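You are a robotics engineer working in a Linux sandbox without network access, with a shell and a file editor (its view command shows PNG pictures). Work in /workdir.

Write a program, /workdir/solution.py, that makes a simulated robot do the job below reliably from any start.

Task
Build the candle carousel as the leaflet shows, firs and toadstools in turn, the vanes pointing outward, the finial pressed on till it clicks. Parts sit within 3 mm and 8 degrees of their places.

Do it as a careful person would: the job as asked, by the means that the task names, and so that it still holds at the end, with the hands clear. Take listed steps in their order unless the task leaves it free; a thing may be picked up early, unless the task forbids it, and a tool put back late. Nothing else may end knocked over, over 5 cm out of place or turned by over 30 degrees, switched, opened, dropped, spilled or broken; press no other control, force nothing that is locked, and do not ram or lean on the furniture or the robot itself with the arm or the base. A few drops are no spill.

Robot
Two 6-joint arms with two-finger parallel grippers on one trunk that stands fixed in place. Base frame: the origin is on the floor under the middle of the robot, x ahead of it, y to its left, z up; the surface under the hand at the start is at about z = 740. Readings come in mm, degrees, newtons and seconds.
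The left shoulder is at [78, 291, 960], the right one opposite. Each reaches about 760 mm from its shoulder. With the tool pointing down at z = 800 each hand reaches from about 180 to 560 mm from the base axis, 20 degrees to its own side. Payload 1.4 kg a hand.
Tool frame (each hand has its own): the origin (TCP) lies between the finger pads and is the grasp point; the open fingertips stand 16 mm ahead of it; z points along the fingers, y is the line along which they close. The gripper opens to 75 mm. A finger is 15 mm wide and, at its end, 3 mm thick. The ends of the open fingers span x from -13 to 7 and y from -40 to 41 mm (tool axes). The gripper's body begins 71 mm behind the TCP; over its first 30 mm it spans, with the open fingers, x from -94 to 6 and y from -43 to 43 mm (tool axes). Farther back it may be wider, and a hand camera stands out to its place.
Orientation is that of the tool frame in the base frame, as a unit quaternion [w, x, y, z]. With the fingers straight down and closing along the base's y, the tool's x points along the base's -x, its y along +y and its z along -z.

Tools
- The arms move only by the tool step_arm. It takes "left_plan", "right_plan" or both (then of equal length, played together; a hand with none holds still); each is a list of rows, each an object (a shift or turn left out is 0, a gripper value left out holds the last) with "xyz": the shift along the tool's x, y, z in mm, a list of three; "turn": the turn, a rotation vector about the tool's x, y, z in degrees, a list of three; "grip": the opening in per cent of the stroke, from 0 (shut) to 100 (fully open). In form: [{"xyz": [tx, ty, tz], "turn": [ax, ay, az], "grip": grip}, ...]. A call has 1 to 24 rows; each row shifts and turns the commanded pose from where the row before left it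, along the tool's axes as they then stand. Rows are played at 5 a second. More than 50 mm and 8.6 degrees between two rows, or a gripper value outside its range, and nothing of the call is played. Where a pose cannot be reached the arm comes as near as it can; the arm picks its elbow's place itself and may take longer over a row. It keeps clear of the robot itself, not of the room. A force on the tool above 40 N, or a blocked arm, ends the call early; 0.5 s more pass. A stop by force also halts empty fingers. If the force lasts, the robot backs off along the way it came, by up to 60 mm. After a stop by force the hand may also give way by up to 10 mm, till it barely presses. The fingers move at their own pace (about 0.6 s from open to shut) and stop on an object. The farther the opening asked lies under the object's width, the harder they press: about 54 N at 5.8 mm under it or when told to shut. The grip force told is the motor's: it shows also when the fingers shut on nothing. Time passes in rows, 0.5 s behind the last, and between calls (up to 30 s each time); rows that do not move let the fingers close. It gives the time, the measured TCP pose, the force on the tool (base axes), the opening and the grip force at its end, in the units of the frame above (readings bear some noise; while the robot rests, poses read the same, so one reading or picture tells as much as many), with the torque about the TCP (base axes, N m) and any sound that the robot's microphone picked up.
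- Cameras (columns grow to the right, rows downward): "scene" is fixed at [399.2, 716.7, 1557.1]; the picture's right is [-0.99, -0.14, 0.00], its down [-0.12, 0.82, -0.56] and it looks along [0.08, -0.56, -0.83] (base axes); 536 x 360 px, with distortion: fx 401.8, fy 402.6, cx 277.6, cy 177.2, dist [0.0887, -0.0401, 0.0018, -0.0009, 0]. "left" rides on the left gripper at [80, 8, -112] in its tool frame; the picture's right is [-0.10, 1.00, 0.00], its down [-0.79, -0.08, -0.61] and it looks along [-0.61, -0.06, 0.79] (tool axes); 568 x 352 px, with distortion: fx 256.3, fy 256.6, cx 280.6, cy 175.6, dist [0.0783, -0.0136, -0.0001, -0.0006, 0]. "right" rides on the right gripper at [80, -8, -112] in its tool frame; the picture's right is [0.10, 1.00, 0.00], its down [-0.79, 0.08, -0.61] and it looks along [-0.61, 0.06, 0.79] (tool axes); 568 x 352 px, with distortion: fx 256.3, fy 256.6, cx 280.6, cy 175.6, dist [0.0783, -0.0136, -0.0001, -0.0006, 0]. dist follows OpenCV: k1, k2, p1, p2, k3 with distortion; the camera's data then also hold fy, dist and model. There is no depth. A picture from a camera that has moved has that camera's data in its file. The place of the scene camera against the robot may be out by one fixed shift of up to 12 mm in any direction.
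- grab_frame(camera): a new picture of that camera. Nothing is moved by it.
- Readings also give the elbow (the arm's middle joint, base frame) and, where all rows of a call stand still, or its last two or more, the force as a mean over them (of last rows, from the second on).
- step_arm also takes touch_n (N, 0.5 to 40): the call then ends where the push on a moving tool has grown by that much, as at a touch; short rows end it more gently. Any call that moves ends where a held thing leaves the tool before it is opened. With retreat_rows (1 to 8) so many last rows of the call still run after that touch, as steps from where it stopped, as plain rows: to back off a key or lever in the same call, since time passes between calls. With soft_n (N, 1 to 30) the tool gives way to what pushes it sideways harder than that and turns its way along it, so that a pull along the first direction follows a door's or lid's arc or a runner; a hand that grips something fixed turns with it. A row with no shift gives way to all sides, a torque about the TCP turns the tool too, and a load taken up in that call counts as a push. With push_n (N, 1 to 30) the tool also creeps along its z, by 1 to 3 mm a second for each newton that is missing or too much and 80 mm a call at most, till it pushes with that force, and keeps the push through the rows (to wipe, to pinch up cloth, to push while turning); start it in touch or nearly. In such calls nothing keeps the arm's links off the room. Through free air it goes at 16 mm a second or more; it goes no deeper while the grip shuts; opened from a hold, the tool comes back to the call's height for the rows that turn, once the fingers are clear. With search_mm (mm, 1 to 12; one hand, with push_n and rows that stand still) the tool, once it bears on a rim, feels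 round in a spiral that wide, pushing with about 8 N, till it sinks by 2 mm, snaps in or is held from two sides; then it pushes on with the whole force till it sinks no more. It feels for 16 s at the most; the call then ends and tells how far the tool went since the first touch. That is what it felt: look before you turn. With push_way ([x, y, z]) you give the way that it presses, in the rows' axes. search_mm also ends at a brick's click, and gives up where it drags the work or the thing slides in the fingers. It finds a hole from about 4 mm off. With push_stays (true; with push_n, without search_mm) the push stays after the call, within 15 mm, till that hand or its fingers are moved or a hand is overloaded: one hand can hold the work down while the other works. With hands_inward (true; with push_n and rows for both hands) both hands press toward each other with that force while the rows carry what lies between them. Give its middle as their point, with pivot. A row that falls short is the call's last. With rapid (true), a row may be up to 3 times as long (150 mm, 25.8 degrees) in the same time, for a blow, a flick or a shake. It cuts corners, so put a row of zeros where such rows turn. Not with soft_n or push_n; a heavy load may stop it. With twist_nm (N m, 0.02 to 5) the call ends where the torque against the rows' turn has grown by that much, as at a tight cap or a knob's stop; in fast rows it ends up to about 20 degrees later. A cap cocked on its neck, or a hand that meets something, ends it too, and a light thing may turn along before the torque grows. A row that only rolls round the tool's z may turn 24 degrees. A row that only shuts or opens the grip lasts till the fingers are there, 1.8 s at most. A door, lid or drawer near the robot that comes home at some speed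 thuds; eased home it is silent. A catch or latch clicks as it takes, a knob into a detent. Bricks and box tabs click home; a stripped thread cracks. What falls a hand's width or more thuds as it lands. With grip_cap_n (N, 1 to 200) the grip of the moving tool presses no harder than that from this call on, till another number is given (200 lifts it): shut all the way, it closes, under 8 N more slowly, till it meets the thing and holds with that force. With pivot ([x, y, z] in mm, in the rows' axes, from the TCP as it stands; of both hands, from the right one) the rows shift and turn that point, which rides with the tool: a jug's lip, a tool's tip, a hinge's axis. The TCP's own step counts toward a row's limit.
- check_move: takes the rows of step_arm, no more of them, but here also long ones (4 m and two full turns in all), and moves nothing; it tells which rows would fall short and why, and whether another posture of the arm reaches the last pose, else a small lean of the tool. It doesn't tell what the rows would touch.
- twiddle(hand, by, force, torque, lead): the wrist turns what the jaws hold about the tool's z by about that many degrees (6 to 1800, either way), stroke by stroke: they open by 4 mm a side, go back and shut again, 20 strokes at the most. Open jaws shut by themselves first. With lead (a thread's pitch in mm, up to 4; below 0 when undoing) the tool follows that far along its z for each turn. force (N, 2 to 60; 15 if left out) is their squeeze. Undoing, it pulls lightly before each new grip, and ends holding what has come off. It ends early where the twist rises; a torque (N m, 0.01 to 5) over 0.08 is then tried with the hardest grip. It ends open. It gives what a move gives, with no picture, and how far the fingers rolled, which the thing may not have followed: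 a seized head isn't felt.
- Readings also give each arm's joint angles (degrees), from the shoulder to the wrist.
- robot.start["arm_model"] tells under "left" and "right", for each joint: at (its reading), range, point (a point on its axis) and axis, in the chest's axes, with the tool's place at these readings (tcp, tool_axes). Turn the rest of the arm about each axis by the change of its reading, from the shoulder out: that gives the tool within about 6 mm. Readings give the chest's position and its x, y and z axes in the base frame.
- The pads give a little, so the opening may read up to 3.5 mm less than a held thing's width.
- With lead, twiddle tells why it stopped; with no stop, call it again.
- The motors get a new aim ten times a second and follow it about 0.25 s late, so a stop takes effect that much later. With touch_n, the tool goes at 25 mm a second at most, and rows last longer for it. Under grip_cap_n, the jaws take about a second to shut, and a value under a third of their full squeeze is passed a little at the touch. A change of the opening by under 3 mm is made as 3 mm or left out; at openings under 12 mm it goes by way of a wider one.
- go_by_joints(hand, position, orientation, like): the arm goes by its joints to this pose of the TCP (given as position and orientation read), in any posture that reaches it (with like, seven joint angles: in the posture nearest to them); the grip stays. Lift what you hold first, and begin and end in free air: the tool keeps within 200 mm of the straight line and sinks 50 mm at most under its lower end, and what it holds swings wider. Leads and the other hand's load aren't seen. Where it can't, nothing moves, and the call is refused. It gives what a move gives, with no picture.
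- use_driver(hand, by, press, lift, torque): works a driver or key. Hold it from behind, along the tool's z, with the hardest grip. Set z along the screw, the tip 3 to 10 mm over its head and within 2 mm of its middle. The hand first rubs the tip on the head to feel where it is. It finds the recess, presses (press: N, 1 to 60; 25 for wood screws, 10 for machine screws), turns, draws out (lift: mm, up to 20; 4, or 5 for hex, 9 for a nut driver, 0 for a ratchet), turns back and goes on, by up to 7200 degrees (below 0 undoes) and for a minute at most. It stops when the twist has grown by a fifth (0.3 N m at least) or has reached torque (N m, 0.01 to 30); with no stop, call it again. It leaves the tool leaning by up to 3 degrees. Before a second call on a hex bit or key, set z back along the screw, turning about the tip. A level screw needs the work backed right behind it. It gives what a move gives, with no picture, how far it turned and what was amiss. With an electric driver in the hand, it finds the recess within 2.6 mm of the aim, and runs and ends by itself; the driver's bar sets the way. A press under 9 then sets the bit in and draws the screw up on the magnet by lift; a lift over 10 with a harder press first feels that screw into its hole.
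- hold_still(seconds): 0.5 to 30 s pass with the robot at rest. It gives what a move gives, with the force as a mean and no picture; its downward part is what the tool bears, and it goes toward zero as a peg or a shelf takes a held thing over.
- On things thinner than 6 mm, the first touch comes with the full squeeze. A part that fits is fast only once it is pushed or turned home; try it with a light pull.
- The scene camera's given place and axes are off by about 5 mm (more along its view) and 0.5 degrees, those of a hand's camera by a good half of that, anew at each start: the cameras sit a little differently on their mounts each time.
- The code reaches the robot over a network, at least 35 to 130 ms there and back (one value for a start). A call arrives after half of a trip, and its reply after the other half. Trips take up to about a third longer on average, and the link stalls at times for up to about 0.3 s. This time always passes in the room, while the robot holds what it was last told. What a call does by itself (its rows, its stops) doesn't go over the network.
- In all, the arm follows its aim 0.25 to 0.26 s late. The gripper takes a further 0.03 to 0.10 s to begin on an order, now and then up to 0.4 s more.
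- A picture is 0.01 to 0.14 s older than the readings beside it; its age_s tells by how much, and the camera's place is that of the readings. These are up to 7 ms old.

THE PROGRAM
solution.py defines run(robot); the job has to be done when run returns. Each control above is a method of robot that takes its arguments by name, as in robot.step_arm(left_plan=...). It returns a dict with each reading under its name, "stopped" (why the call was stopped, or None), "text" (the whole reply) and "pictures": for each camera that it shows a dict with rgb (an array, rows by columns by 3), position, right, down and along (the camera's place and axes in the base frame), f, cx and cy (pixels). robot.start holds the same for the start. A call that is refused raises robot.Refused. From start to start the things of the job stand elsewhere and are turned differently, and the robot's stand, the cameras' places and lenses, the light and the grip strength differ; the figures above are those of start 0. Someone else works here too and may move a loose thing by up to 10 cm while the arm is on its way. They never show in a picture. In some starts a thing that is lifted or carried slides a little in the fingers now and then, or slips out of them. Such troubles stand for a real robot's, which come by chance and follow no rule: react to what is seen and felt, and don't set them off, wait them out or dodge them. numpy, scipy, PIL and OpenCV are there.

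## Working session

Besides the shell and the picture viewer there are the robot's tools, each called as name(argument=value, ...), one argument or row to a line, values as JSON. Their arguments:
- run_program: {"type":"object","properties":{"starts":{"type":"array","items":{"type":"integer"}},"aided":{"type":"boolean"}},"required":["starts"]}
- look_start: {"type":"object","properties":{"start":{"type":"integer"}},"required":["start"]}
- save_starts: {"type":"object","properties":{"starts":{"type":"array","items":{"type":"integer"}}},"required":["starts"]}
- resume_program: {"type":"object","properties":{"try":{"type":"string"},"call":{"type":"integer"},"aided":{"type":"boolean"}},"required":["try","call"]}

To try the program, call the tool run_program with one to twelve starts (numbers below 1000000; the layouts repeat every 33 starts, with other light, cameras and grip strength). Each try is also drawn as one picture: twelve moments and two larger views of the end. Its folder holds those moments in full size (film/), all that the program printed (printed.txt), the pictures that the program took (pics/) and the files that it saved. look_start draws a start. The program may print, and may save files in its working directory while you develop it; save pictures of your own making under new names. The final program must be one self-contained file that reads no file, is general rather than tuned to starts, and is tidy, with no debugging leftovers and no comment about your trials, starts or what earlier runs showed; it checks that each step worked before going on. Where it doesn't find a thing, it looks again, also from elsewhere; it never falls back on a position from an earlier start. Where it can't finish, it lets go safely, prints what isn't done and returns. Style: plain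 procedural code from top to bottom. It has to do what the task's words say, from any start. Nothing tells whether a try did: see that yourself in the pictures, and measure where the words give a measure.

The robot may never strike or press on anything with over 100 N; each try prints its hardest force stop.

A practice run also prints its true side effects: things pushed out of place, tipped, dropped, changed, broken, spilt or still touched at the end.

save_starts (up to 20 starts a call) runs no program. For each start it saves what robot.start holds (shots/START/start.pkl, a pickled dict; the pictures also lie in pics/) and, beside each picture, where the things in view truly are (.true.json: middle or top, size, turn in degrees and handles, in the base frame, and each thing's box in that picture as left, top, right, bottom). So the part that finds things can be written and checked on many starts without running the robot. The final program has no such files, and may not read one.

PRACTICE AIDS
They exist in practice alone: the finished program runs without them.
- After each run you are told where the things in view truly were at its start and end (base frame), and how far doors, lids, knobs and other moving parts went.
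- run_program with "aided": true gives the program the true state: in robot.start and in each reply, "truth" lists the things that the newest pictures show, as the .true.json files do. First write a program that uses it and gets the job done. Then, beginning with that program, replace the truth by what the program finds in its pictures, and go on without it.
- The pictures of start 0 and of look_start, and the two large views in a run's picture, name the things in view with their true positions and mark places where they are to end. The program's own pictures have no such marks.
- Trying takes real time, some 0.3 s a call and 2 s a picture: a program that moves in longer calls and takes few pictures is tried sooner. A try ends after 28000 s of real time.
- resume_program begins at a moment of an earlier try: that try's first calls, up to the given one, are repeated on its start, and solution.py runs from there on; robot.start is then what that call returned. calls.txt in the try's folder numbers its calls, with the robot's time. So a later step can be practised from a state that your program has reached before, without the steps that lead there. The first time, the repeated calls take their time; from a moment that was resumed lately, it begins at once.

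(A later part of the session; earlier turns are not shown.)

```bash
cd /workdir && cat src/c_vision.py src/d_arm.py
```

```text
# ---------------------------------------------------------------- matching shapes with pictures
# A node is a pose relative to its parent (or to the kit), with or without a shape.

def node(T, parent=None, shape=None, **more):
    return Bag(T=np.array(T, float), parent=parent, shape=shape, **more)


def world(n):
    return n.T if n.parent is None else world(n.parent) @ n.T


def set_world(n, T):
    n.T = T if n.parent is None else inv(world(n.parent)) @ T


def lineage(n):
    return [] if n is None else [id(n)] + lineage(n.parent)


def project(view, points):
    """Pixels of points that are given in the camera's frame."""
    xy = np.clip(points[..., :2] / np.maximum(points[..., 2:], 1), -1.6, 1.6)
    x, y = xy[..., 0], xy[..., 1]
    k1, k2, p1, p2 = view.distortion[:4]
    r = np.minimum(x * x + y * y, 2.6)
    gain = 1 + k1 * r + k2 * r * r
    return np.stack([x * gain + 2 * p1 * x * y + p2 * (r + 2 * x * x),
                     y * gain + p1 * (r + 2 * y * y) + 2 * p2 * x * y], -1) * view.focal + view.centre


def pixels(view, points):
    return project(view, apply(inv(world(view.camera)), points))


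def in_picture(view, uv, margin=4):
    return ((uv > margin) & (uv < view.size - 1 - margin)).all(-1)


def rays(view, uv):
    matrix = np.r_[np.c_[np.diag(view.focal), view.centre], [UP]]
    xy = cv2.undistortPoints(np.array(uv, float).reshape(-1, 1, 2), matrix, view.distortion)[:, 0]
    return unit(np.c_[xy, np.ones(len(xy))]) @ world(view.camera)[:3, :3].T


def eye(view):
    return world(view.camera)[:3, 3]


def sample(image, uv):
    return cv2.remap(image, uv.astype(np.float32), None, cv2.INTER_LINEAR, borderMode=cv2.BORDER_REPLICATE)


def hidden(origin, points, body, grow):
    """Which of the points a body, grown by so much, hides from the origin."""
    back = inv(world(body))
    origin = apply(back, origin)
    ways = apply(back, points) - origin
    lengths, ways = norm(ways), unit(ways)
    middles, radii = body.shape.middles - origin, body.shape.radii + grow
    along = ways @ middles.T
    ray, solid = np.nonzero(((middles ** 2).sum(1) - along ** 2 < radii ** 2) & (along - radii < lengths[:, None]))
    planes = body.shape.planes[solid]
    slope = np.einsum('nfj,nj->nf', planes[..., :3], ways[ray])
    meet = (grow - planes[..., :3] @ origin - planes[..., 3]) / np.where(abs(slope) < 1e-9, 1e-9, slope)
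    enter, leave = np.where(slope < 0, meet, 0).max(1), np.where(slope < 0, 1e9, meet).min(1)
    result = np.zeros(len(points), bool)
    result[ray[(enter > 0) & (enter < leave) & (enter < lengths[ray] - 0.2 - 4 * max(grow, 0))]] = True
    return result


def in_sight(origin, points, bodies, own=None):
    seen = np.ones(len(points), bool)
    ways = unit(points - origin)
    for body in bodies:
        middle = apply(world(body), body.shape.middle) - origin
        near = seen & (middle @ middle - (ways @ middle) ** 2 < (body.shape.radius + 3) ** 2)
        if near.any():
            seen[near] = ~hidden(origin, points[near], body, -0.15 if body is own else getattr(body, 'doubt', 0.3))
    return seen


def contour(view, body, scene, spacing=2.0):
    """The visible edge samples of a body in a view, about so many pixels apart."""
    edges = body.shape.edges
    to_camera = inv(world(view.camera)) @ world(body)
    to_eye = unit(inv(to_camera)[:3, 3] - edges[:, :3])
    left, right = (to_eye * edges[:, 6:9]).sum(1), (to_eye * edges[:, 9:12]).sum(1)
    index = np.nonzero(((left > 0) != (right > 0)) | ((edges[:, 14] > 0) & (left > 0.12) & (right > 0.12)))[0]
    points = apply(to_camera, edges[index, :3])
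    uv = project(view, points)
    tangent = 5 * (project(view, points + 0.2 * edges[index, 3:6] @ to_camera[:3, :3].T) - uv)
    usable = (points[:, 2] > 15) & in_picture(view, uv)
    run = np.cumsum(np.minimum(norm(tangent) * edges[index, 15] * usable, spacing)) / spacing
    usable &= np.diff(np.floor(np.r_[0, run + 1e-6])) > 0
    usable[usable] = in_sight(eye(view), apply(world(body), edges[index[usable], :3]), [*view.blockers, *scene], body)
    index, tangent = index[usable], unit(tangent[usable])
    return Bag(view=view, body=body, index=index, points=edges[index, :3], uv=uv[usable],
               normal=np.c_[-tangent[:, 1], tangent[:, 0]],
               left=np.where(left[index] > 0, edges[index, 12], ANY).astype(int),
               right=np.where(right[index] > 0, edges[index, 13], ANY).astype(int))


def nearby_edges(line, reach):
    """The likeliest picture edges across each sample of a contour: offsets in pixels, and scores from 0 to 1."""
    view, normal = line.view, line.normal[:, None]
    steps = np.arange(-reach - 2, reach + 2.01, 0.5)
    across = line.uv[:, None] + normal * steps[:, None]
    colours = sum(sample(view.image, across + k * normal[..., ::-1] * (1, -1)) for k in (-1, 0, 1)) / 3
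    change = colours[:, 5:-3] - colours[:, 3:-5]
    grey = change.mean(2)
    slope = np.sqrt(grey ** 2 + 3 * ((change - grey[..., None]) ** 2).sum(2))
    before, here, after = slope[:, :-2], slope[:, 1:-1], slope[:, 2:]
    contrast = here / (0.06 * colours[:, 5:-5].mean(2) + 3)
    scores = np.where((here >= before) & (here > after), contrast ** 2 / (1 + contrast ** 2), 0)
    if view.likeness is not None:
        for material, side in ((line.left, -1), (line.right, 1)):
            u, v = np.clip(np.round(across[:, 5:-5] + side * 1.8 * normal).astype(int), 0, view.size - 1).T
            scores = scores * (0.3 + 0.7 / 255 * view.likeness[material, v, u].T)
    offsets = steps[5:-5] + 0.25 * (before - after) / np.minimum(before - 2 * here + after, -1e-6)
    best = np.argsort(-scores, axis=1)[:, :4]
    return np.take_along_axis(offsets, best, 1), np.take_along_axis(scores, best, 1)


def spread(shift, tilt, T=np.eye(4)):
    """The covariance of a pose that is known within so many mm and degrees along the axes of T."""
    axes = np.kron(np.eye(2), T[:3, :3])
    return axes @ np.diag(np.r_[shift * np.ones(3), tilt * np.ones(3)] ** 2) @ axes.T


def loose(n, covariance, pivot=(0, 0, 0)):
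    """Lets a fit move a node from where it is now."""
    return Bag(node=n, weight=np.linalg.inv(covariance), pivot=pivot, prior=n.T.copy())


def fit(pairs, unknowns, scene, widths=(4, 2, 1.2), noise=1.5):
    """Moves the loose nodes until the edges of the (view, body) pairs lie on those of the pictures.

    The widths say how many pixels off the edges may be in each round. Returns the contours, each with how well
    its samples match, and the weight matrix of the result.
    """
    slots = {id(u.node): slice(6 * k, 6 * k + 6) for k, u in enumerate(unknowns)}
    size = 6 * len(unknowns)
    for width in widths:
        lines = [contour(view, body, scene, 2 if width < 2.5 else 3) for view, body in pairs]
        lines = [line for line in lines if len(line.uv) > 2]
        for line in lines:
            line.offsets, line.scores = nearby_edges(line, int(np.ceil(2 * width + 1)))
        for sigma in width * np.array([1, 1, 0.8, 0.65]):
            weight, pull = np.zeros((size, size)), np.zeros(size)
            pivots = {id(u.node): apply(world(u.node), u.pivot) for u in unknowns}
            for u in unknowns:
                slot = slots[id(u.node)]
                weight[slot, slot] = u.weight
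                pull[slot] = u.weight @ offset(world(u.node), world(node(u.prior, u.node.parent)), u.pivot)
            for line in lines:
                camera, places = world(line.view.camera), apply(world(line.body), line.points)
                seen = apply(inv(camera), places)
                misses = line.offsets - ((project(line.view, seen) - line.uv) * line.normal).sum(1)[:, None]
                odds = line.scores * np.exp(-0.5 * (misses / sigma) ** 2)
                line.match = odds.max(1)
                odds /= odds.sum(1, keepdims=True) + 0.15
                line.trust = odds.sum(1) / (noise * max(1, 0.7 * sigma)) ** 2
                line.miss = (odds * misses).sum(1) / (odds.sum(1) + 1e-9)
                gain = line.normal * line.view.focal / seen[:, 2:]
                line.way = np.c_[gain, -(gain * seen[:, :2]).sum(1) / seen[:, 2]] @ camera[:3, :3].T
                line.slopes = np.zeros((len(places), size))
                moving = lineage(line.body)
                for key in (set(moving) ^ set(lineage(line.view.camera))) & set(slots):
                    slope = np.c_[line.way, np.radians(np.cross(places - pivots[key], line.way))]
                    line.slopes[:, slots[key]] = slope if key in moving else -slope
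                weight += line.slopes.T * line.trust @ line.slopes
                pull += line.slopes.T * line.trust @ line.miss
            step = np.linalg.solve(weight, pull) if size else pull
            for u in sorted(unknowns, key=lambda u: -len(lineage(u.node))):
                set_world(u.node, nudged(world(u.node), step[slots[id(u.node)]], u.pivot))
    return lines, weight


def agreement(lines, body=None):
    """How well the contours (of one body) match their pictures, from 0 to 1, and how many samples say so."""
    match = np.concatenate([[]] + [line.match for line in lines if body is None or line.body is body])
    return match.sum() / max(len(match), 1), len(match)


# ---------------------------------------------------------------- the arms
# Joints are counted from the pose with the upper arm upright and the rest pointing straight ahead.

JOINT_LIMITS = np.array([(-115, 115), (-75, 110), (-60, 79), (-83, 83), (-72, 72), (-112, 112)])
UPPER_ARM, FOREARM, WRIST_LINK = 264.0, np.array([245.0, 0, 60]), 74.0
FLANGE = at(166.3, 0, -44) @ spin(90, Y)


def links(q):
    """The frames of the shoulder, the elbow, the forearm's end, the wrist and the tool on the arm's foot."""
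    shoulder = spin(q[..., 0]) @ at(20, 0) @ spin(q[..., 1], Y)
    elbow = shoulder @ at(0, 0, UPPER_ARM) @ spin(q[..., 2], Y)
    end = elbow @ frame(FOREARM) @ spin(q[..., 3], Y)
    wrist = end @ at(WRIST_LINK, 0) @ spin(q[..., 4])
    return shoulder, elbow, end, wrist, wrist @ spin(q[..., 5], X) @ FLANGE


def solve_joints(tool):
    """The joint angles for poses of the tool on the arm's foot; NaN where the arm is too short."""
    wrist = tool @ inv(FLANGE)
    x, y, z = np.moveaxis(wrist[..., :3, 3], -1, 0)
    heading = np.arctan2(y, x)
    R = spin(-np.degrees(heading)) @ wrist
    slope = np.arctan2(-R[..., 2, 0], R[..., 0, 0])
    out, up = np.hypot(x, y) - 20 - WRIST_LINK * np.cos(slope), z + WRIST_LINK * np.sin(slope)
    length = norm(FOREARM)
    with np.errstate(invalid='ignore'):
        bend = np.arccos((out ** 2 + up ** 2 - UPPER_ARM ** 2 - length ** 2) / (2 * UPPER_ARM * length))
    lean = np.arctan2(out, up) - np.arctan2(length * np.sin(bend), UPPER_ARM + length * np.cos(bend))
    elbow = bend - np.arctan2(FOREARM[0], FOREARM[2])
    return np.degrees(np.stack([heading, lean, elbow, slope - lean - elbow, np.arcsin(np.clip(R[..., 1, 0], -1, 1)),
                                np.arctan2(-R[..., 1, 2], R[..., 1, 1])], -1))


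def joint_room(q):
    """How many degrees the tightest joint has left; below zero where the pose is out of reach."""
    return np.nan_to_num(np.minimum(q - JOINT_LIMITS[:, 0], JOINT_LIMITS[:, 1] - q).min(-1), nan=-99)


def read_pose(reply, name):
    w, x, y, z = reply[name + '_orientation']
    return frame(reply[name + '_position'], Rotation.from_quat([x, y, z, w]).as_matrix())


def new_hand(start, name, side):
    """All that is known about one arm.

    q and aim are its read and its commanded joints; origin is its foot in the kit's frame; errors are the offsets
    of its joints and of that origin, learned from the sightings of the kit; fix is what the last sighting left over.
    """
    picture = start['pictures'][name]
    axes = Rotation.from_matrix(np.transpose([picture['right'], picture['down'], picture['along']])).as_matrix()
    foot = frame(np.add(start['chest position'], (60, 300 * side, 0)))
    q = solve_joints(inv(foot) @ read_pose(start, name))
    return Bag(name=name, side=side, foot=foot, q=q, aim=q.copy(), gap=start[name + '_finger_gap'], held=None,
               mount=inv(read_pose(start, name)) @ frame(picture['position'], axes), origin=at(-480, -70, -749) @ foot,
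               errors=np.zeros(12), doubt=np.diag(ERROR_SPREAD ** 2), sightings=[], fix=np.eye(4),
               shunned=[], greys=[np.array([-0.015, 0.035, -0.02])])


# ---------------------------------------------------------------- where the hands truly are

ERROR_SPREAD = np.array([3, 3, 3, 3, 3, 3, 60, 60, 15, 0.4, 0.4, 5])
UNEXPLAINED = np.diag([1.0] * 3 + [0.22] * 3) ** 2


def modelled_pose(hand, q, errors):
    return nudged(hand.origin, errors[..., 6:]) @ links(q + errors[..., :6])[-1]


def tool_pose(hand, q=None):
    return modelled_pose(hand, hand.q if q is None else q, hand.errors) @ hand.fix


def joints_for(hand, tool):
    return solve_joints(inv(nudged(hand.origin, hand.errors[6:])) @ tool @ inv(hand.fix)) - hand.errors[:6]


def error_slopes(hand, q):
    """The modelled poses for rows of joints, and how they change with each of the arm's errors."""
    poses = modelled_pose(hand, q[:, None], hand.errors + 0.01 * np.eye(13, 12, -1))
    return poses[:, 0], np.swapaxes(offset(poses[:, :1], poses[:, 1:]), 1, 2) / 0.01


def learn_errors(hand, tool, weight):
    """Adds a sighting of the tool's true pose and fits the arm's errors to all sightings."""
    hand.sightings.append((hand.q, tool, weight @ np.linalg.inv(np.eye(6) + UNEXPLAINED @ weight)))
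    q, tools, weights = map(np.array, zip(*hand.sightings))
    for _ in range(3):
        poses, slopes = error_slopes(hand, q)
        misses = offset(poses, tools)
        trust = weights / (1 + np.einsum('ni,nij,nj->n', misses, weights, misses) / 200)[:, None, None]
        hand.doubt = np.linalg.inv(np.einsum('nia,nij,njb->ab', slopes, trust, slopes) + np.diag(ERROR_SPREAD ** -2.0))
        hand.errors = hand.errors + hand.doubt @ (np.einsum('nia,nij,nj->a', slopes, trust, misses)
                                                  - hand.errors / ERROR_SPREAD ** 2)
    hand.fix = inv(modelled_pose(hand, hand.q, hand.errors)) @ tool


def other(job, hand):
    return next(h for h in job.hands if h is not hand)


def gripper_nodes(hand, tool, doubt, palm=PALM):
    fingers = [node(at(0, side * hand.gap / 2), tool, FINGERS[side], doubt=doubt) for side in (-1, 1)]
    return [*fingers, node(np.eye(4), tool, palm, doubt=doubt)]
```

```bash
cd /workdir && cat src/e_move.py
```

```text
# ---------------------------------------------------------------- keeping clear of things

def thinned(points, step):
    """Fewer of a gripper's points: so far apart near the fingertips, and wider with the distance from them."""
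    level = np.round(np.log2(1 + norm(points) / 30))[:, None]
    return points[np.unique(np.c_[np.round(points / step / 2 ** level), level], axis=0, return_index=True)[1]]


GRIPPER = RANDOM.permutation([(*point, side) for side, body in ((-1, FINGERS[-1]), (1, FINGERS[1]), (0, PALM))
                              for point in thinned(body.skin, 2.5)])
ARM_RADIUS = 55
STAND_POINTS = skin([block((80, 166), (-430, 430), (800, 860))], 8)


def leaflet_on(ends, back):
    """A search tree over the face of the leaflet, from the two ends of its foot and the way it leans."""
    along, up = grid(np.linspace(0, 1, 80), np.arange(0, 300, 6))
    return cKDTree(ends[0] + np.outer(along, ends[1] - ends[0]) + np.outer(up, UP + 0.33 * back))


def gripper_points(gap, stride=1):
    """Points on a gripper with one gap or several, and how much room each of them needs."""
    return GRIPPER[::stride, :3] + np.multiply.outer(gap, GRIPPER[::stride, 3:] / 2 * Y), 1.5 + norm(GRIPPER[::stride, :3]) / 16


def body_points(hand, q, gap, load=None, stride=1):
    """Points on a hand, its load and (the last ten) its arm for rows of joints, and the room that each needs."""
    points, needs = gripper_points(gap, stride)
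    load = np.zeros((0, 3)) if load is None else load[::stride]
    _, elbow, _, wrist, tool = (nudged(hand.origin, hand.errors[6:]) @ link for link in links(q + hand.errors[:6]))
    groups = [apply(tool @ hand.fix, points), apply(tool @ hand.fix, load),
              apply(elbow, np.outer(np.linspace(0, 1, 7), FOREARM)), apply(wrist, block(0, 0, (0, 45, 80)))]
    return np.concatenate(groups, 1), np.r_[needs, [1.5] * len(load), [ARM_RADIUS] * 10]


def own_room(q):
    """How much room the hand and its camera have beside their own upper arm."""
    shoulder, *_, tool = links(q)
    points = apply(inv(shoulder) @ tool, [(104, 24, -122), (104, -24, -122), (0, 0, 10)])
    return norm(points - np.clip(points[..., 2:], -80, UPPER_ARM) * UP).min(-1) - ARM_RADIUS


def floor_height(points):
    """The height of the mat, or of the table beside it."""
    x, y = points[..., 0], points[..., 1]
    return np.where((x > MAT_X[0] - 3) & (x < MAT_X[1] + 3) & (abs(y) < MAT_Y[1] + 3), 0, TABLE_Z)


def surroundings(job, hand, ignore=(), partner=(0,)):
    """Search trees over what a hand must not touch, each with the extra room it needs.

    The other arm counts where it is, lowered by each of the heights under partner.
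    """
    things = [apply(world(part), part.shape.skin) for part in job.parts
              if part is not hand.held and part not in ignore]
    fixed = [KIT.skin[KIT.skin[:, 2] > 1], job.leaflet.data, apply(job.stand.T, STAND_POINTS)]
    clouds = [(np.concatenate(fixed + things), 0)]
    if partner:
        second = other(job, hand)
        points = body_points(second, second.q[None], second.gap)[0] - np.outer(partner, UP)[:, None]
        clouds += [(points[:, :-10].reshape(-1, 3), 28), (points[:, -10:].reshape(-1, 3), ARM_RADIUS + 20)]
    return [Bag(tree=cKDTree(cloud, balanced_tree=False), extra=extra, low=cloud.min(0), high=cloud.max(0))
            for cloud, extra in clouds]


def room(around, points, needs, enough=10):
    """For each row of points the least room, up to enough, that they have beyond their needs."""
    spare = points[..., 2] - floor_height(points) - (needs - 2)
    for cloud in around:
        reach = needs + cloud.extra + enough
        near = ((points > cloud.low - reach[:, None]) & (points < cloud.high + reach[:, None])).all(-1)
        for group in (near & (needs < 6), near & (needs >= 6) & (needs < 30), near & (needs >= 30)):
            if group.any():
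                column = np.nonzero(group)[1]
                distance = cloud.tree.query(points[group], distance_upper_bound=reach[column].max())[0]
                spare[group] = np.minimum(spare[group], distance - needs[column] - cloud.extra)
    return np.minimum(spare.min(-1), enough)


def load_points(hand):
    return None if hand.held is None else apply(hand.held.T, hand.held.shape.skin[::3])


def between(a, b, step):
    """Rows of joints from a to b, about so many mm apart at the hand, that start and end gently."""
    poses = links(a + np.linspace(0, 1, 9)[:, None] * (b - a))[-1]
    steps = offset(poses[:-1], poses[1:])
    length = 8 * np.maximum(norm(steps[:, :3]), 5 * norm(steps[:, 3:])).max()
    share = np.linspace(0, 1, int(1.5 * length / step) + 2)[1:, None]
    return a + share ** 2 * (3 - 2 * share) * (b - a)


# ---------------------------------------------------------------- moving

def record(job, reply):
    for hand in job.hands:
        hand.q = solve_joints(inv(hand.foot) @ read_pose(reply, hand.name))
        hand.gap, hand.force = reply[hand.name + '_finger_gap'], np.array(reply[hand.name + '_force'])
        hand.tool = node(tool_pose(hand))
        if hand.held is not None:
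            hand.held.parent = hand.tool
    return reply


def forget(job, part):
    """Drops a part, and what it carries, from the known ones, and notes where to look for it."""
    for rider in riders(job, part):
        forget(job, rider)
    job.parts.remove(part)
    job.last_seen = apply(world(part), part.shape.middle)
    for hand in job.hands:
        hand.held = None if hand.held is part else hand.held


def riders(job, wheel):
    return [part for part in job.parts if part.parent is wheel]


def regain(job, hand):
    """Gives the arm a known aim again, just above where it stands, after a call that ended early."""
    aim = joints_for(hand, at(0, 0, 3) @ tool_pose(hand))
    hand.aim = np.clip(aim if joint_room(aim) > -4 else hand.q, *(JOINT_LIMITS + (1, -1)).T)
    pose = hand.foot @ links(hand.aim)[-1]
    try:
        record(job, job.robot.go_by_joints(hand=hand.name, position=pose[:3, 3].tolist(),
                                           orientation=np.roll(Rotation.from_matrix(pose[:3, :3]).as_quat(), 1).tolist()))
    except job.robot.Refused:
        hand.aim = hand.q.copy()


def row_size(a, b):
    """The step between two rows of joints, as a share of the longest that is allowed."""
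    step = offset(links(a)[-1], links(b)[-1])
    return max(norm(step[:3]) / 47, norm(step[3:]) / 8.1)


def play(job, hand, path):
    """Commands rows of joints. Returns whether they were all played."""
    if not np.isfinite(path).all():
        return False
    path = [np.clip(q, *(JOINT_LIMITS + (-4, 4)).T) for q in path]
    path = [q for a, b in zip([hand.aim, *path], path)
            for q in np.linspace(a, b, 2 if row_size(a, b) < 1 else int(1.3 * row_size(a, b)) + 2)[1:]]
    for first in range(0, len(path), 24):
        poses = links(np.array([hand.aim, *path[first:first + 24]]))[-1]
        steps = inv(poses[:-1]) @ poses[1:]
        plan = [dict(xyz=step[:3, 3].tolist(), turn=turn_vector(step).tolist()) for step in steps]
        reply = record(job, job.robot.step_arm(**{hand.name + '_plan': plan}))
        hand.aim = np.array(path[first + len(plan) - 1])
        job.clicked |= 'snap' in reply['text'] or 'click' in reply['text']
        if reply['stopped'] or 'out of reach' in reply['text']:
            DEBUG('STOP', hand.name, reply['stopped'], odd(reply))  #DEV
            regain(job, hand)
            return False
    return True


def waysides(hand, q):
    """Rows of joints by which a hand may leave a pose, or come to it."""
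    tool = tool_pose(hand, q)
    outward = unit(tool[:3, 3] * (1, 1, 0))
    poses = [at(0, 0, lift) @ tool for lift in (50, 100, 170)]
    poses += [at(0, 0, 20) @ tool @ at(0, 0, -60), frame(40 * outward + 60 * UP) @ tool, frame(50 * outward + 10 * UP) @ tool]
    tucked = [q + share * (np.r_[q[0], REST[1:]] - q) for share in (0.4, 1)]
    return [q] + [way for way in [*joints_for(hand, np.array(poses)), *tucked] if joint_room(way) > -2]


def way_out(hand, q, spare, is_free):
    """Rows of joints that lead from a pose to ever more room, found by trying short moves at random."""
    chain = [q]
    for size in (8, 14, 24, 40):
        tool = tool_pose(hand, chain[-1])
        drift = RANDOM.dirichlet((1, 1), 80) @ [UP, -tool[:3, 2]]
        steps = RANDOM.normal(size=(80, 6)) * size * (0.5, 0.5, 0.5, 0.2, 0.2, 0.2) + np.c_[size * drift, 0 * drift]
        rows = joints_for(hand, nudged(tool, steps))
        rows = rows[joint_room(rows) > min(-2, joint_room(q))]
        roomiest = rows[np.argsort(-spare(rows, 60, 5))[:6]] if len(rows) else []
        chain += next(([row] for row in roomiest if is_free(chain[-1], row, 0)), [])
    return chain


def route(job, hand, goal, around=None):
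    """Corners of a free way from where the hand is to the goal's joints, or None. A roomy way is preferred."""
    around = around or surroundings(job, hand)
    load, ends, known = load_points(hand), np.array([hand.q, goal]), {}

    def spare(q, enough=15, stride=1):
        return np.minimum(room(around, *body_points(hand, q, hand.gap, load, stride), enough), own_room(q))

    def is_free(a, b, growth):
        key = (a.tobytes(), b.tobytes(), growth)
        if key not in known:
            path = between(a, b, 18)
            distances = norm(links(path)[-1][:, None, :3, 3] - links(ends)[-1][:, :3, 3])
            wanted = np.minimum(12, (least + growth * distances).min(1))
            known[key] = all((spare(path[k::4]) >= wanted[k::4] - 1).all() for k in range(min(4, len(path))))
        return known[key]

    least = spare(ends)
    for growth in (0.2, 0.03, 0, 0, 0):
        out, back = ([end] if growth else way_out(hand, end, spare, is_free) for end in ends)
        ways = [[a, b] for a in waysides(hand, out[-1]) for b in waysides(hand, back[-1])]
        ways += [[a, REST * (hand.side * share, 1, 1, 1, 1, 1), b] for a, b in ways for share in (-3, 1)]
        for way in sorted(ways, key=lambda way: norm(np.diff([out[-1], *way, back[-1]], axis=0)).sum() + 5 * len(way)):
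            corners = [*out, *way, *back[::-1]]
            legs = [(a, b) for a, b in zip(corners, corners[1:]) if norm(a - b) > 1e-6]
            if all(known.get((a.tobytes(), b.tobytes(), growth), True) for a, b in legs) and all(
                    is_free(a, b, growth) for a, b in legs):
                return [b for a, b in legs]
    return None


REST = np.array([8.0, -18, 12, 75, 0, 0])


def follow(job, hand, corners, step=36):
    path = [q for a, b in zip([hand.aim, *corners], corners) for q in between(a, b, step)]
    return play(job, hand, path)


def travel(job, hand, goal):
    """Goes to the goal's joints by a free way."""
    corners = route(job, hand, goal) if joint_room(goal) > -4 else None
    if corners is None or not follow(job, hand, corners):
        hand.shunned.append(np.nan_to_num(goal))
        raise Setback(f'the {hand.name} hand did not get to its goal')


def rest(job, hand):
    hand.fix = np.eye(4)
    if norm(hand.aim - REST * (hand.side, 1, 1, 1, 1, 1)) > 1:
        travel(job, hand, REST * (hand.side, 1, 1, 1, 1, 1))


def set_grip(job, hand, gap):
    record(job, job.robot.step_arm(**{hand.name + '_plan': [dict(grip=float(np.clip(gap / 0.75, 0, 100)))]}))


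LAG = np.array([0.25, 0.5, 0.45, 0.35, 0.4, 0.3])
SHAKE = np.array([0.3, 0.7, -0.5, 0.5, -0.45, 0.35])


def line_to(hand, goal, rows, pivot=(0, 0, 0)):
    """Rows of joints that take the tool straight to a pose."""
    start = tool_pose(hand)
    return joints_for(hand, nudged(start, np.linspace(0, 1, rows + 1)[1:, None] * offset(start, goal, pivot), pivot))


def glide(job, hand, goal, step=8):
    """Moves straight to a pose, with each joint aimed ahead by what its friction makes it lag."""
    way = offset(tool_pose(hand), goal)
    path = line_to(hand, goal, int(max(norm(way[:3]), 4 * norm(way[3:])) / step) + 2)
    if joint_room(path).min() < -4:
        return False
    return play(job, hand, path + LAG * np.clip((path[-1] - hand.q) / 0.15, -1, 1))


def shaken(path, first, last):
    """A path with a fading tremble on it, which frees the joints from their friction."""
    sizes = np.minimum(np.linspace(first, last, len(path)), 0.95 / row_size(path[0] - SHAKE, path[0] + SHAKE))
    return path + (sizes * (-1) ** np.arange(len(path)))[:, None] * SHAKE


def run_up(hand, goal, way, tremble):
    """Rows of joints that tremble a way off a pose and then come to it briskly, which ends alike each time."""
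    line = joints_for(hand, frame(np.outer(np.linspace(1, 0, 4 if norm(way) < 15 else 7), way)) @ goal)
    if joint_room(line).min() < -4:
        raise Setback(f'the {hand.name} hand cannot reach its goal')
    lead = LAG * np.clip((line[-1] - line[0]) / 0.15, -1, 1)
    return np.r_[line[:1], shaken(np.tile(line[0], (23 - len(line), 1)), tremble, 1), line[:1], line[1:] + lead]


def sink(job, hand, depth, rows, tremble=0):
    """Lowers the hand's aim, so that it pushes on where it can't follow."""
    path = hand.aim + np.linspace(0, 1, rows + 1)[1:, None] * (joints_for(hand, at(0, 0, -depth) @ tool_pose(hand)) - hand.q)
    ending = shaken(np.tile(path[-1], (8, 1)), tremble, 0) if tremble else path[:0]
    if joint_room(path[-1]) < -9 or not play(job, hand, np.r_[shaken(path, tremble, tremble), ending]):
        raise Setback(f'the {hand.name} hand was stopped on its way down')


STIFFNESS = np.array([80, 80, 80, 10, 10, 10]) * np.pi / 180


def strain_for(q, force):
    """How many degrees beyond where they stand the joints are aimed to push straight down with a force."""
    heights = links(q[..., None, :] + 0.01 * np.eye(7, 6, -1))[-1][..., 2, 3]
    return force * np.degrees(heights[..., :1] - heights[..., 1:]) / 10 / STIFFNESS


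def press(job, hand, aim):
    """Moves the aim of a hand that bears on something, with a fading tremble."""
    path = np.r_[np.linspace(hand.aim, aim, 7)[1:], np.tile(aim, (8, 1))]
    if joint_room(aim) < -9 or not play(job, hand, shaken(path, 2.5, 0)):
        raise Setback(f'the {hand.name} hand cannot push any harder')
```

```bash
cd /workdir && cat src/f_look.py
```

```text
# ---------------------------------------------------------------- looking

def ramp(value, low, high):
    return np.clip((value - low) / (high - low), 0, 1)


def colour_maps(view):
    """How much each pixel looks like each material, from 0 to 255. The mat's colour serves as the neutral grey."""
    r, g, b = cv2.split(np.log(view.image + 4) - np.float32(np.median(view.hand.greys, 0)))
    red = ramp(r - 2 * g + b, 0.08, 0.3) * ramp(r - g, 0.15, 0.35)
    green, gold = ramp(2 * g - r - b, 0.12, 0.35) * (1 - ramp(r - g, 0.05, 0.22)), ramp(g - b, 0.4, 0.75)
    warm, plain, anything = ramp(r - b, 0.08, 0.25), (1 - red) * (1 - green), np.ones_like(r)
    pale = plain * (1 - ramp(r - b, 0.22, 0.38))
    maps = (warm * plain * (1 - ramp(g - b, 0.5, 0.9)), plain * (1 - warm), red, green,
            plain * (1 - ramp(g - b, 0.1, 0.3)), gold, anything, anything, pale, pale * ramp(g - np.median(g[g > 3.5]), 0, 0.2))
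    return np.uint8(255 * np.array(maps))


def mat_colours(job, view):
    """A list with the logarithm of the mat's colour in a view; it is empty where too little of the mat shows."""
    points = block(np.arange(-200, 110, 14), np.arange(-390, 391, 14), 0)
    seen = apply(inv(world(view.camera)), points)
    uv = project(view, seen)
    good = in_picture(view, uv) & (seen[:, 2] > 50)
    good[good] = in_sight(eye(view), points[good], [*view.blockers, job.kit])
    if good.sum() < 100:
        return []
    logs = np.log(sample(view.image, uv[good][None])[0] + 4)
    return [np.median(logs - logs.mean(1, keepdims=True), 0)]


def take_picture(job, hand):
    picture = job.robot.grab_frame(camera=hand.name)['pictures'][hand.name]
    tool, second = hand.tool, other(job, hand)
    return Bag(hand=hand, tool=tool, camera=node(hand.mount, tool), rgb=picture['rgb'], likeness=None, ridges=None,
               image=cv2.GaussianBlur(picture['rgb'].astype(np.float32), (0, 0), 0.6),
               size=np.array(picture['rgb'].shape[1::-1]), focal=np.array([picture['f'], picture.get('fy', picture['f'])]),
               centre=np.array([picture['cx'], picture['cy']]), distortion=np.array(picture.get('dist', np.zeros(5))),
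               blockers=[*gripper_nodes(hand, tool, 1.2, BODY), *gripper_nodes(second, second.tool, 3.5), job.stand])


def fit_mount(hand, views):
    """Finds where the camera sits on the gripper from the outlines of the fingers."""
    tool = node(np.eye(4))
    camera = node(hand.mount, tool)
    pairs = []
    for view in views:
        fingers = [node(finger.T, tool, finger.shape) for finger in view.blockers[:2]]
        pairs += [(Bag(**{**vars(view), 'camera': camera, 'blockers': fingers, 'likeness': None}), f) for f in fingers]
    fit(pairs, [loose(camera, spread(3, 0.15))], [], (8, 5, 3, 2, 1.5))
    hand.mount = camera.T


def mat_pattern(cell):
    """The kit as seen from above: 1 for wood, -1 for the mat and 0 where either may be."""
    x, y = np.meshgrid(np.arange(-330, 331, cell), np.arange(-330, 331, cell))
    pattern = np.where((x > MAT_X[0]) & (x < MAT_X[1]) & (abs(y) < 260), -1, 0)
    wood = cKDTree(KIT.skin[KIT.skin[:, 2] > 3, :2]).query(np.dstack([x, y]), distance_upper_bound=cell)[0] < cell
    return np.where(wood, 2, pattern).astype(np.float32)


def mask_of(view, bodies, width=7):
    mask = np.zeros(view.rgb.shape[:2], np.uint8)
    for body in bodies:
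        to_camera = inv(world(view.camera)) @ world(body)
        for solid in body.shape.solids:
            points = apply(to_camera, solid)
            if (points[:, 2] > 5).all():
                cv2.fillConvexPoly(mask, cv2.convexHull(project(view, points).round().astype(np.int32)), 1)
    return cv2.dilate(mask, np.ones((width, width), np.uint8)) > 0


def search_kit(hand, view, cell=6):
    """Finds the kit anywhere in a view, and sets the arm's origin and the view's tool pose by it."""
    red, _, blue = np.moveaxis(view.image, 2, 0)
    warmth = (red - blue) / (red + blue + 20)
    usable = ~mask_of(view, view.blockers[:3]) & (red + blue > 50)
    level = cv2.threshold(np.uint8(np.clip(warmth[usable], -0.2, 0.25) * 500 + 110), 0, 1, cv2.THRESH_OTSU)[0]
    woody = np.clip((warmth * 500 + 110 - level) / 25, -1, 1).astype(np.float32) * usable
    pattern = mat_pattern(cell)
    half = len(pattern) // 2
    xs, ys = np.arange(-100, 1150, cell), np.arange(-700, 800, cell)
    ground = np.dstack([*np.meshgrid(xs, ys), np.full((len(ys), len(xs)), 760)])
    best = (-np.inf,)
    for tilt in np.transpose(grid((-4, 0, 4), (-4, 0, 4))):
        tool = nudged(hand.foot @ links(hand.q)[-1], np.r_[0, 0, 0, tilt, 0])
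        points = apply(inv(tool @ hand.mount), ground)
        uv = project(view, points)
        plan = sample(woody, uv) * (in_picture(view, uv) & (points[..., 2] > 50))
        for yaw in range(-39, 40, 3):
            turned = cv2.warpAffine(pattern, cv2.getRotationMatrix2D((half, half), -yaw, 1), pattern.shape)
            _, score, _, (i, j) = cv2.minMaxLoc(cv2.matchTemplate(plan.astype(np.float32), turned, cv2.TM_CCORR))
            best = max(best, (score, tool, at(xs[i + half], ys[j + half], 749) @ spin(yaw)), key=lambda b: b[0])
    hand.origin, view.tool.T = inv(best[2]) @ hand.foot, inv(best[2]) @ best[1]


def place_stand(job):
    """Places the robot's stand by where the hands truly are when they read a pose in front of it."""
    known = [hand for hand in job.hands if hand.sightings]
    read = np.array([at(300, 250 * hand.side, 880) @ pointing(0, 10) for hand in known])
    true = np.array([tool_pose(hand, solve_joints(inv(hand.foot) @ pose)) for hand, pose in zip(known, read)])
    ahead = np.cross(true[0, :3, 3] - true[1, :3, 3], UP) if len(known) == 2 else known[0].origin[:3, 0]
    heading = spin(np.degrees(np.arctan2(ahead[1], ahead[0])))
    job.stand.T = frame(true[:, :3, 3].mean(0)) @ heading @ frame(-read[:, :3, 3].mean(0))


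def scene(job):
    return [job.kit, *job.parts]


def look(job, hand):
    """Takes a picture and finds from the kit in it where the camera truly was."""
    view = take_picture(job, hand)
    if hand.sightings:
        slopes = error_slopes(hand, hand.q[None])[1][0]
        doubt = slopes @ hand.doubt @ slopes.T + 2 * UNEXPLAINED
    else:
        fit_mount(hand, [view])
        view.camera.T = hand.mount
        search_kit(hand, view)
        doubt = spread(20, 3)
    view.likeness = colour_maps(view)
    prior, fits = view.tool.T, []
    for widening in (1, 6):
        view.tool.T = prior
        unknown = loose(view.tool, widening * doubt)
        widths = [w for w in (18, 12, 8, 5, 3) if w < 7.5 * np.sqrt(widening * np.trace(doubt[3:, 3:]))] + [2, 1.2]
        marks = [part for part in job.parts if part.steady or widening > 1 and all(part is not h.held for h in job.hands)]
        lines, weight = fit([(view, body) for body in (job.kit, *marks)], [unknown], scene(job), widths)
        match, count = agreement(lines)
        fits.append(Bag(match=match * (count > 80), count=count, T=view.tool.T, weight=weight, news=weight - unknown.weight))
        if match > 0.58 and count > 300:
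            break
    best = max(fits, key=lambda fit: (fit.match - 0.3) * np.sqrt(fit.count))
    view.found = best.match > 0.45
    view.tool.T, view.doubt = (best.T, np.linalg.inv(best.weight)) if view.found else (prior, 3 * doubt)
    DEBUG('look', hand.name, [(round(f.match, 2), f.count) for f in fits], offset(prior, view.tool.T), quiet=view.found)  #DEV
    if view.found:
        learn_errors(hand, best.T, best.news)
        place_stand(job)
    if view.found and len(hand.greys) < 12:
        hand.greys += mat_colours(job, view)
    return view


def pointing(heading, pitch, roll=0):
    """The tool's orientation: straight down, pitched forward, and headed so far to the left."""
    return spin(heading) @ spin(180 - np.asarray(pitch, float), Y) @ spin(roll)


def view_poses(hand, target, near, far, count=14000):
    """Many poses in reach from which the camera sees a target clear of its own fingers, and what it then sees."""
    heading, pitch, roll, distance, ahead, across = RANDOM.uniform(
        (-180, -10, -12, near, -0.75, -0.75), (180, 72, 12, far, -0.28, 0.75), (count, 6)).T
    tools = pointing(heading, pitch, roll)
    ways = np.einsum('nij,nj->ni', tools[:, :3, :3], unit(np.c_[ahead, across, np.ones(count)]))
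    tools[:, :3, 3] = target - distance[:, None] * ways - apply(tools, hand.mount[:3, 3])
    q = joints_for(hand, tools)
    good = (joint_room(q) > 2) & ((ahead > -0.42) | (abs(across) > 0.3 + hand.gap / 170))
    good[good] = own_room(q[good]) > 15
    base = apply(inv(tools[good] @ hand.mount), ring(90, 8, BASE_TOP))
    return Bag(q=q[good], ways=ways[good], distance=distance[good], across=abs(across[good]), tools=tools[good],
               base_hidden=(abs(base[..., :2]) > base[..., 2:] * (1.05, 0.65)).any(-1).mean(-1))


def go_and_look(job, hand, poses, cost, points, ignore=(), partner=(0,)):
    """Looks from the cheapest of the poses that is free, can be reached and has the points in sight, or gives None."""
    around = surroundings(job, hand, partner=partner)
    second = other(job, hand)
    bodies = [job.kit, job.stand, *[p for p in job.parts if not any(p is i for i in ignore)],
              *gripper_nodes(second, second.tool, 3)]
    tries, ranks = 0, np.unique(np.geomspace(1, len(cost) + 1, 900).astype(int))[:-1] - 1
    for k in np.argsort(cost)[ranks]:
        if in_sight(apply(poses.tools[k], hand.mount[:3, 3]), points, bodies).mean() < 0.7:
            continue
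        if room(around, *body_points(hand, poses.q[k][None], hand.gap, load_points(hand)), enough=15)[0] < 14:
            continue
        corners = route(job, hand, poses.q[k], around)
        if corners is not None and follow(job, hand, corners):
            return look(job, hand)
        tries += 1
        if tries > 5:
            break
    return None


def find_kit(job, hand):
    """Looks over the table from up high until the kit is found."""
    for heading, pitch in ((-25, 20), (-10, 30), (-40, 25), (-25, 8)):
        pose = at(320, 190 * hand.side, 1000) @ pointing(heading * hand.side, pitch)
        follow(job, hand, [solve_joints(inv(hand.foot) @ pose)])
        view = look(job, hand)
        if view.found:
            return [view]
    raise Setback(f'the {hand.name} camera does not find the kit')


def look_at(job, hand, target, swing, near):
    """A slanting view of a place, from so many degrees round from the hand's shoulder, or None."""
    poses = view_poses(hand, target, near, near + 90)
    wanted = apply(spin(swing * hand.side), unit((target - hand.origin[:3, 3]) * (1, 1, 0))) * 0.6 - 0.8 * UP
    cost = angle(poses.ways, wanted) + 0.15 * poses.distance + 30 * poses.across + 99 * (poses.tools[:, 2, 3] < 200)
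    there = [part for part in job.parts if norm((world(part)[:3, 3] - target)[:2]) < 90]
    return go_and_look(job, hand, poses, cost, target + ring(30, 6, 35), there)


def look_round(job, place):
    """Views of a place, and of the table under it, from several sides."""
    hand = min(job.hands, key=lambda hand: norm(hand.origin[:3, 3] - place) + 999 * bool(hand.held))
    rest(job, other(job, hand))
    target = np.r_[place[:2], min(0.6 * place[2], 100)]
    views = [look_at(job, hand, target, swing + RANDOM.uniform(-15, 15), 290) for swing in (-70, -25, 25, 70)]
    return [view for view in views if view is not None and view.found]


SURVEY = np.array([(-20, 100, -10), (90, 120, 20), (90, 350, -15), (-40, 370, 25), (-150, 240, 45), (-200, 380, 70),
                   (-170, 120, 10), (-170, 350, -30), (0, 420, -50), (-60, 230, -45), (-200, 200, -80), (-225, 20, 20)])


def survey(job, hand, scatter):
    """Views that cover this hand's half of the table from several sides."""
    views = [look_at(job, hand, np.array([x, y * hand.side, 0]), swing, 325)
             for x, y, swing in SURVEY + scatter * RANDOM.normal(size=SURVEY.shape)]
    rest(job, hand)
    return [view for view in views if view is not None and view.found]


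def new_job(robot):
    job = Bag(robot=robot, kit=node(np.eye(4), shape=KIT), parts=[], last_seen=None, surveys=0, clicked=False,
              stand=node(at(-480, -70, -749), shape=STAND, doubt=6),
              leaflet=leaflet_on(block(170, (-380, 380), TABLE_Z), X),
              hands=[new_hand(robot.start, 'left', 1), new_hand(robot.start, 'right', -1)])
    record(job, robot.start)
    return job
```

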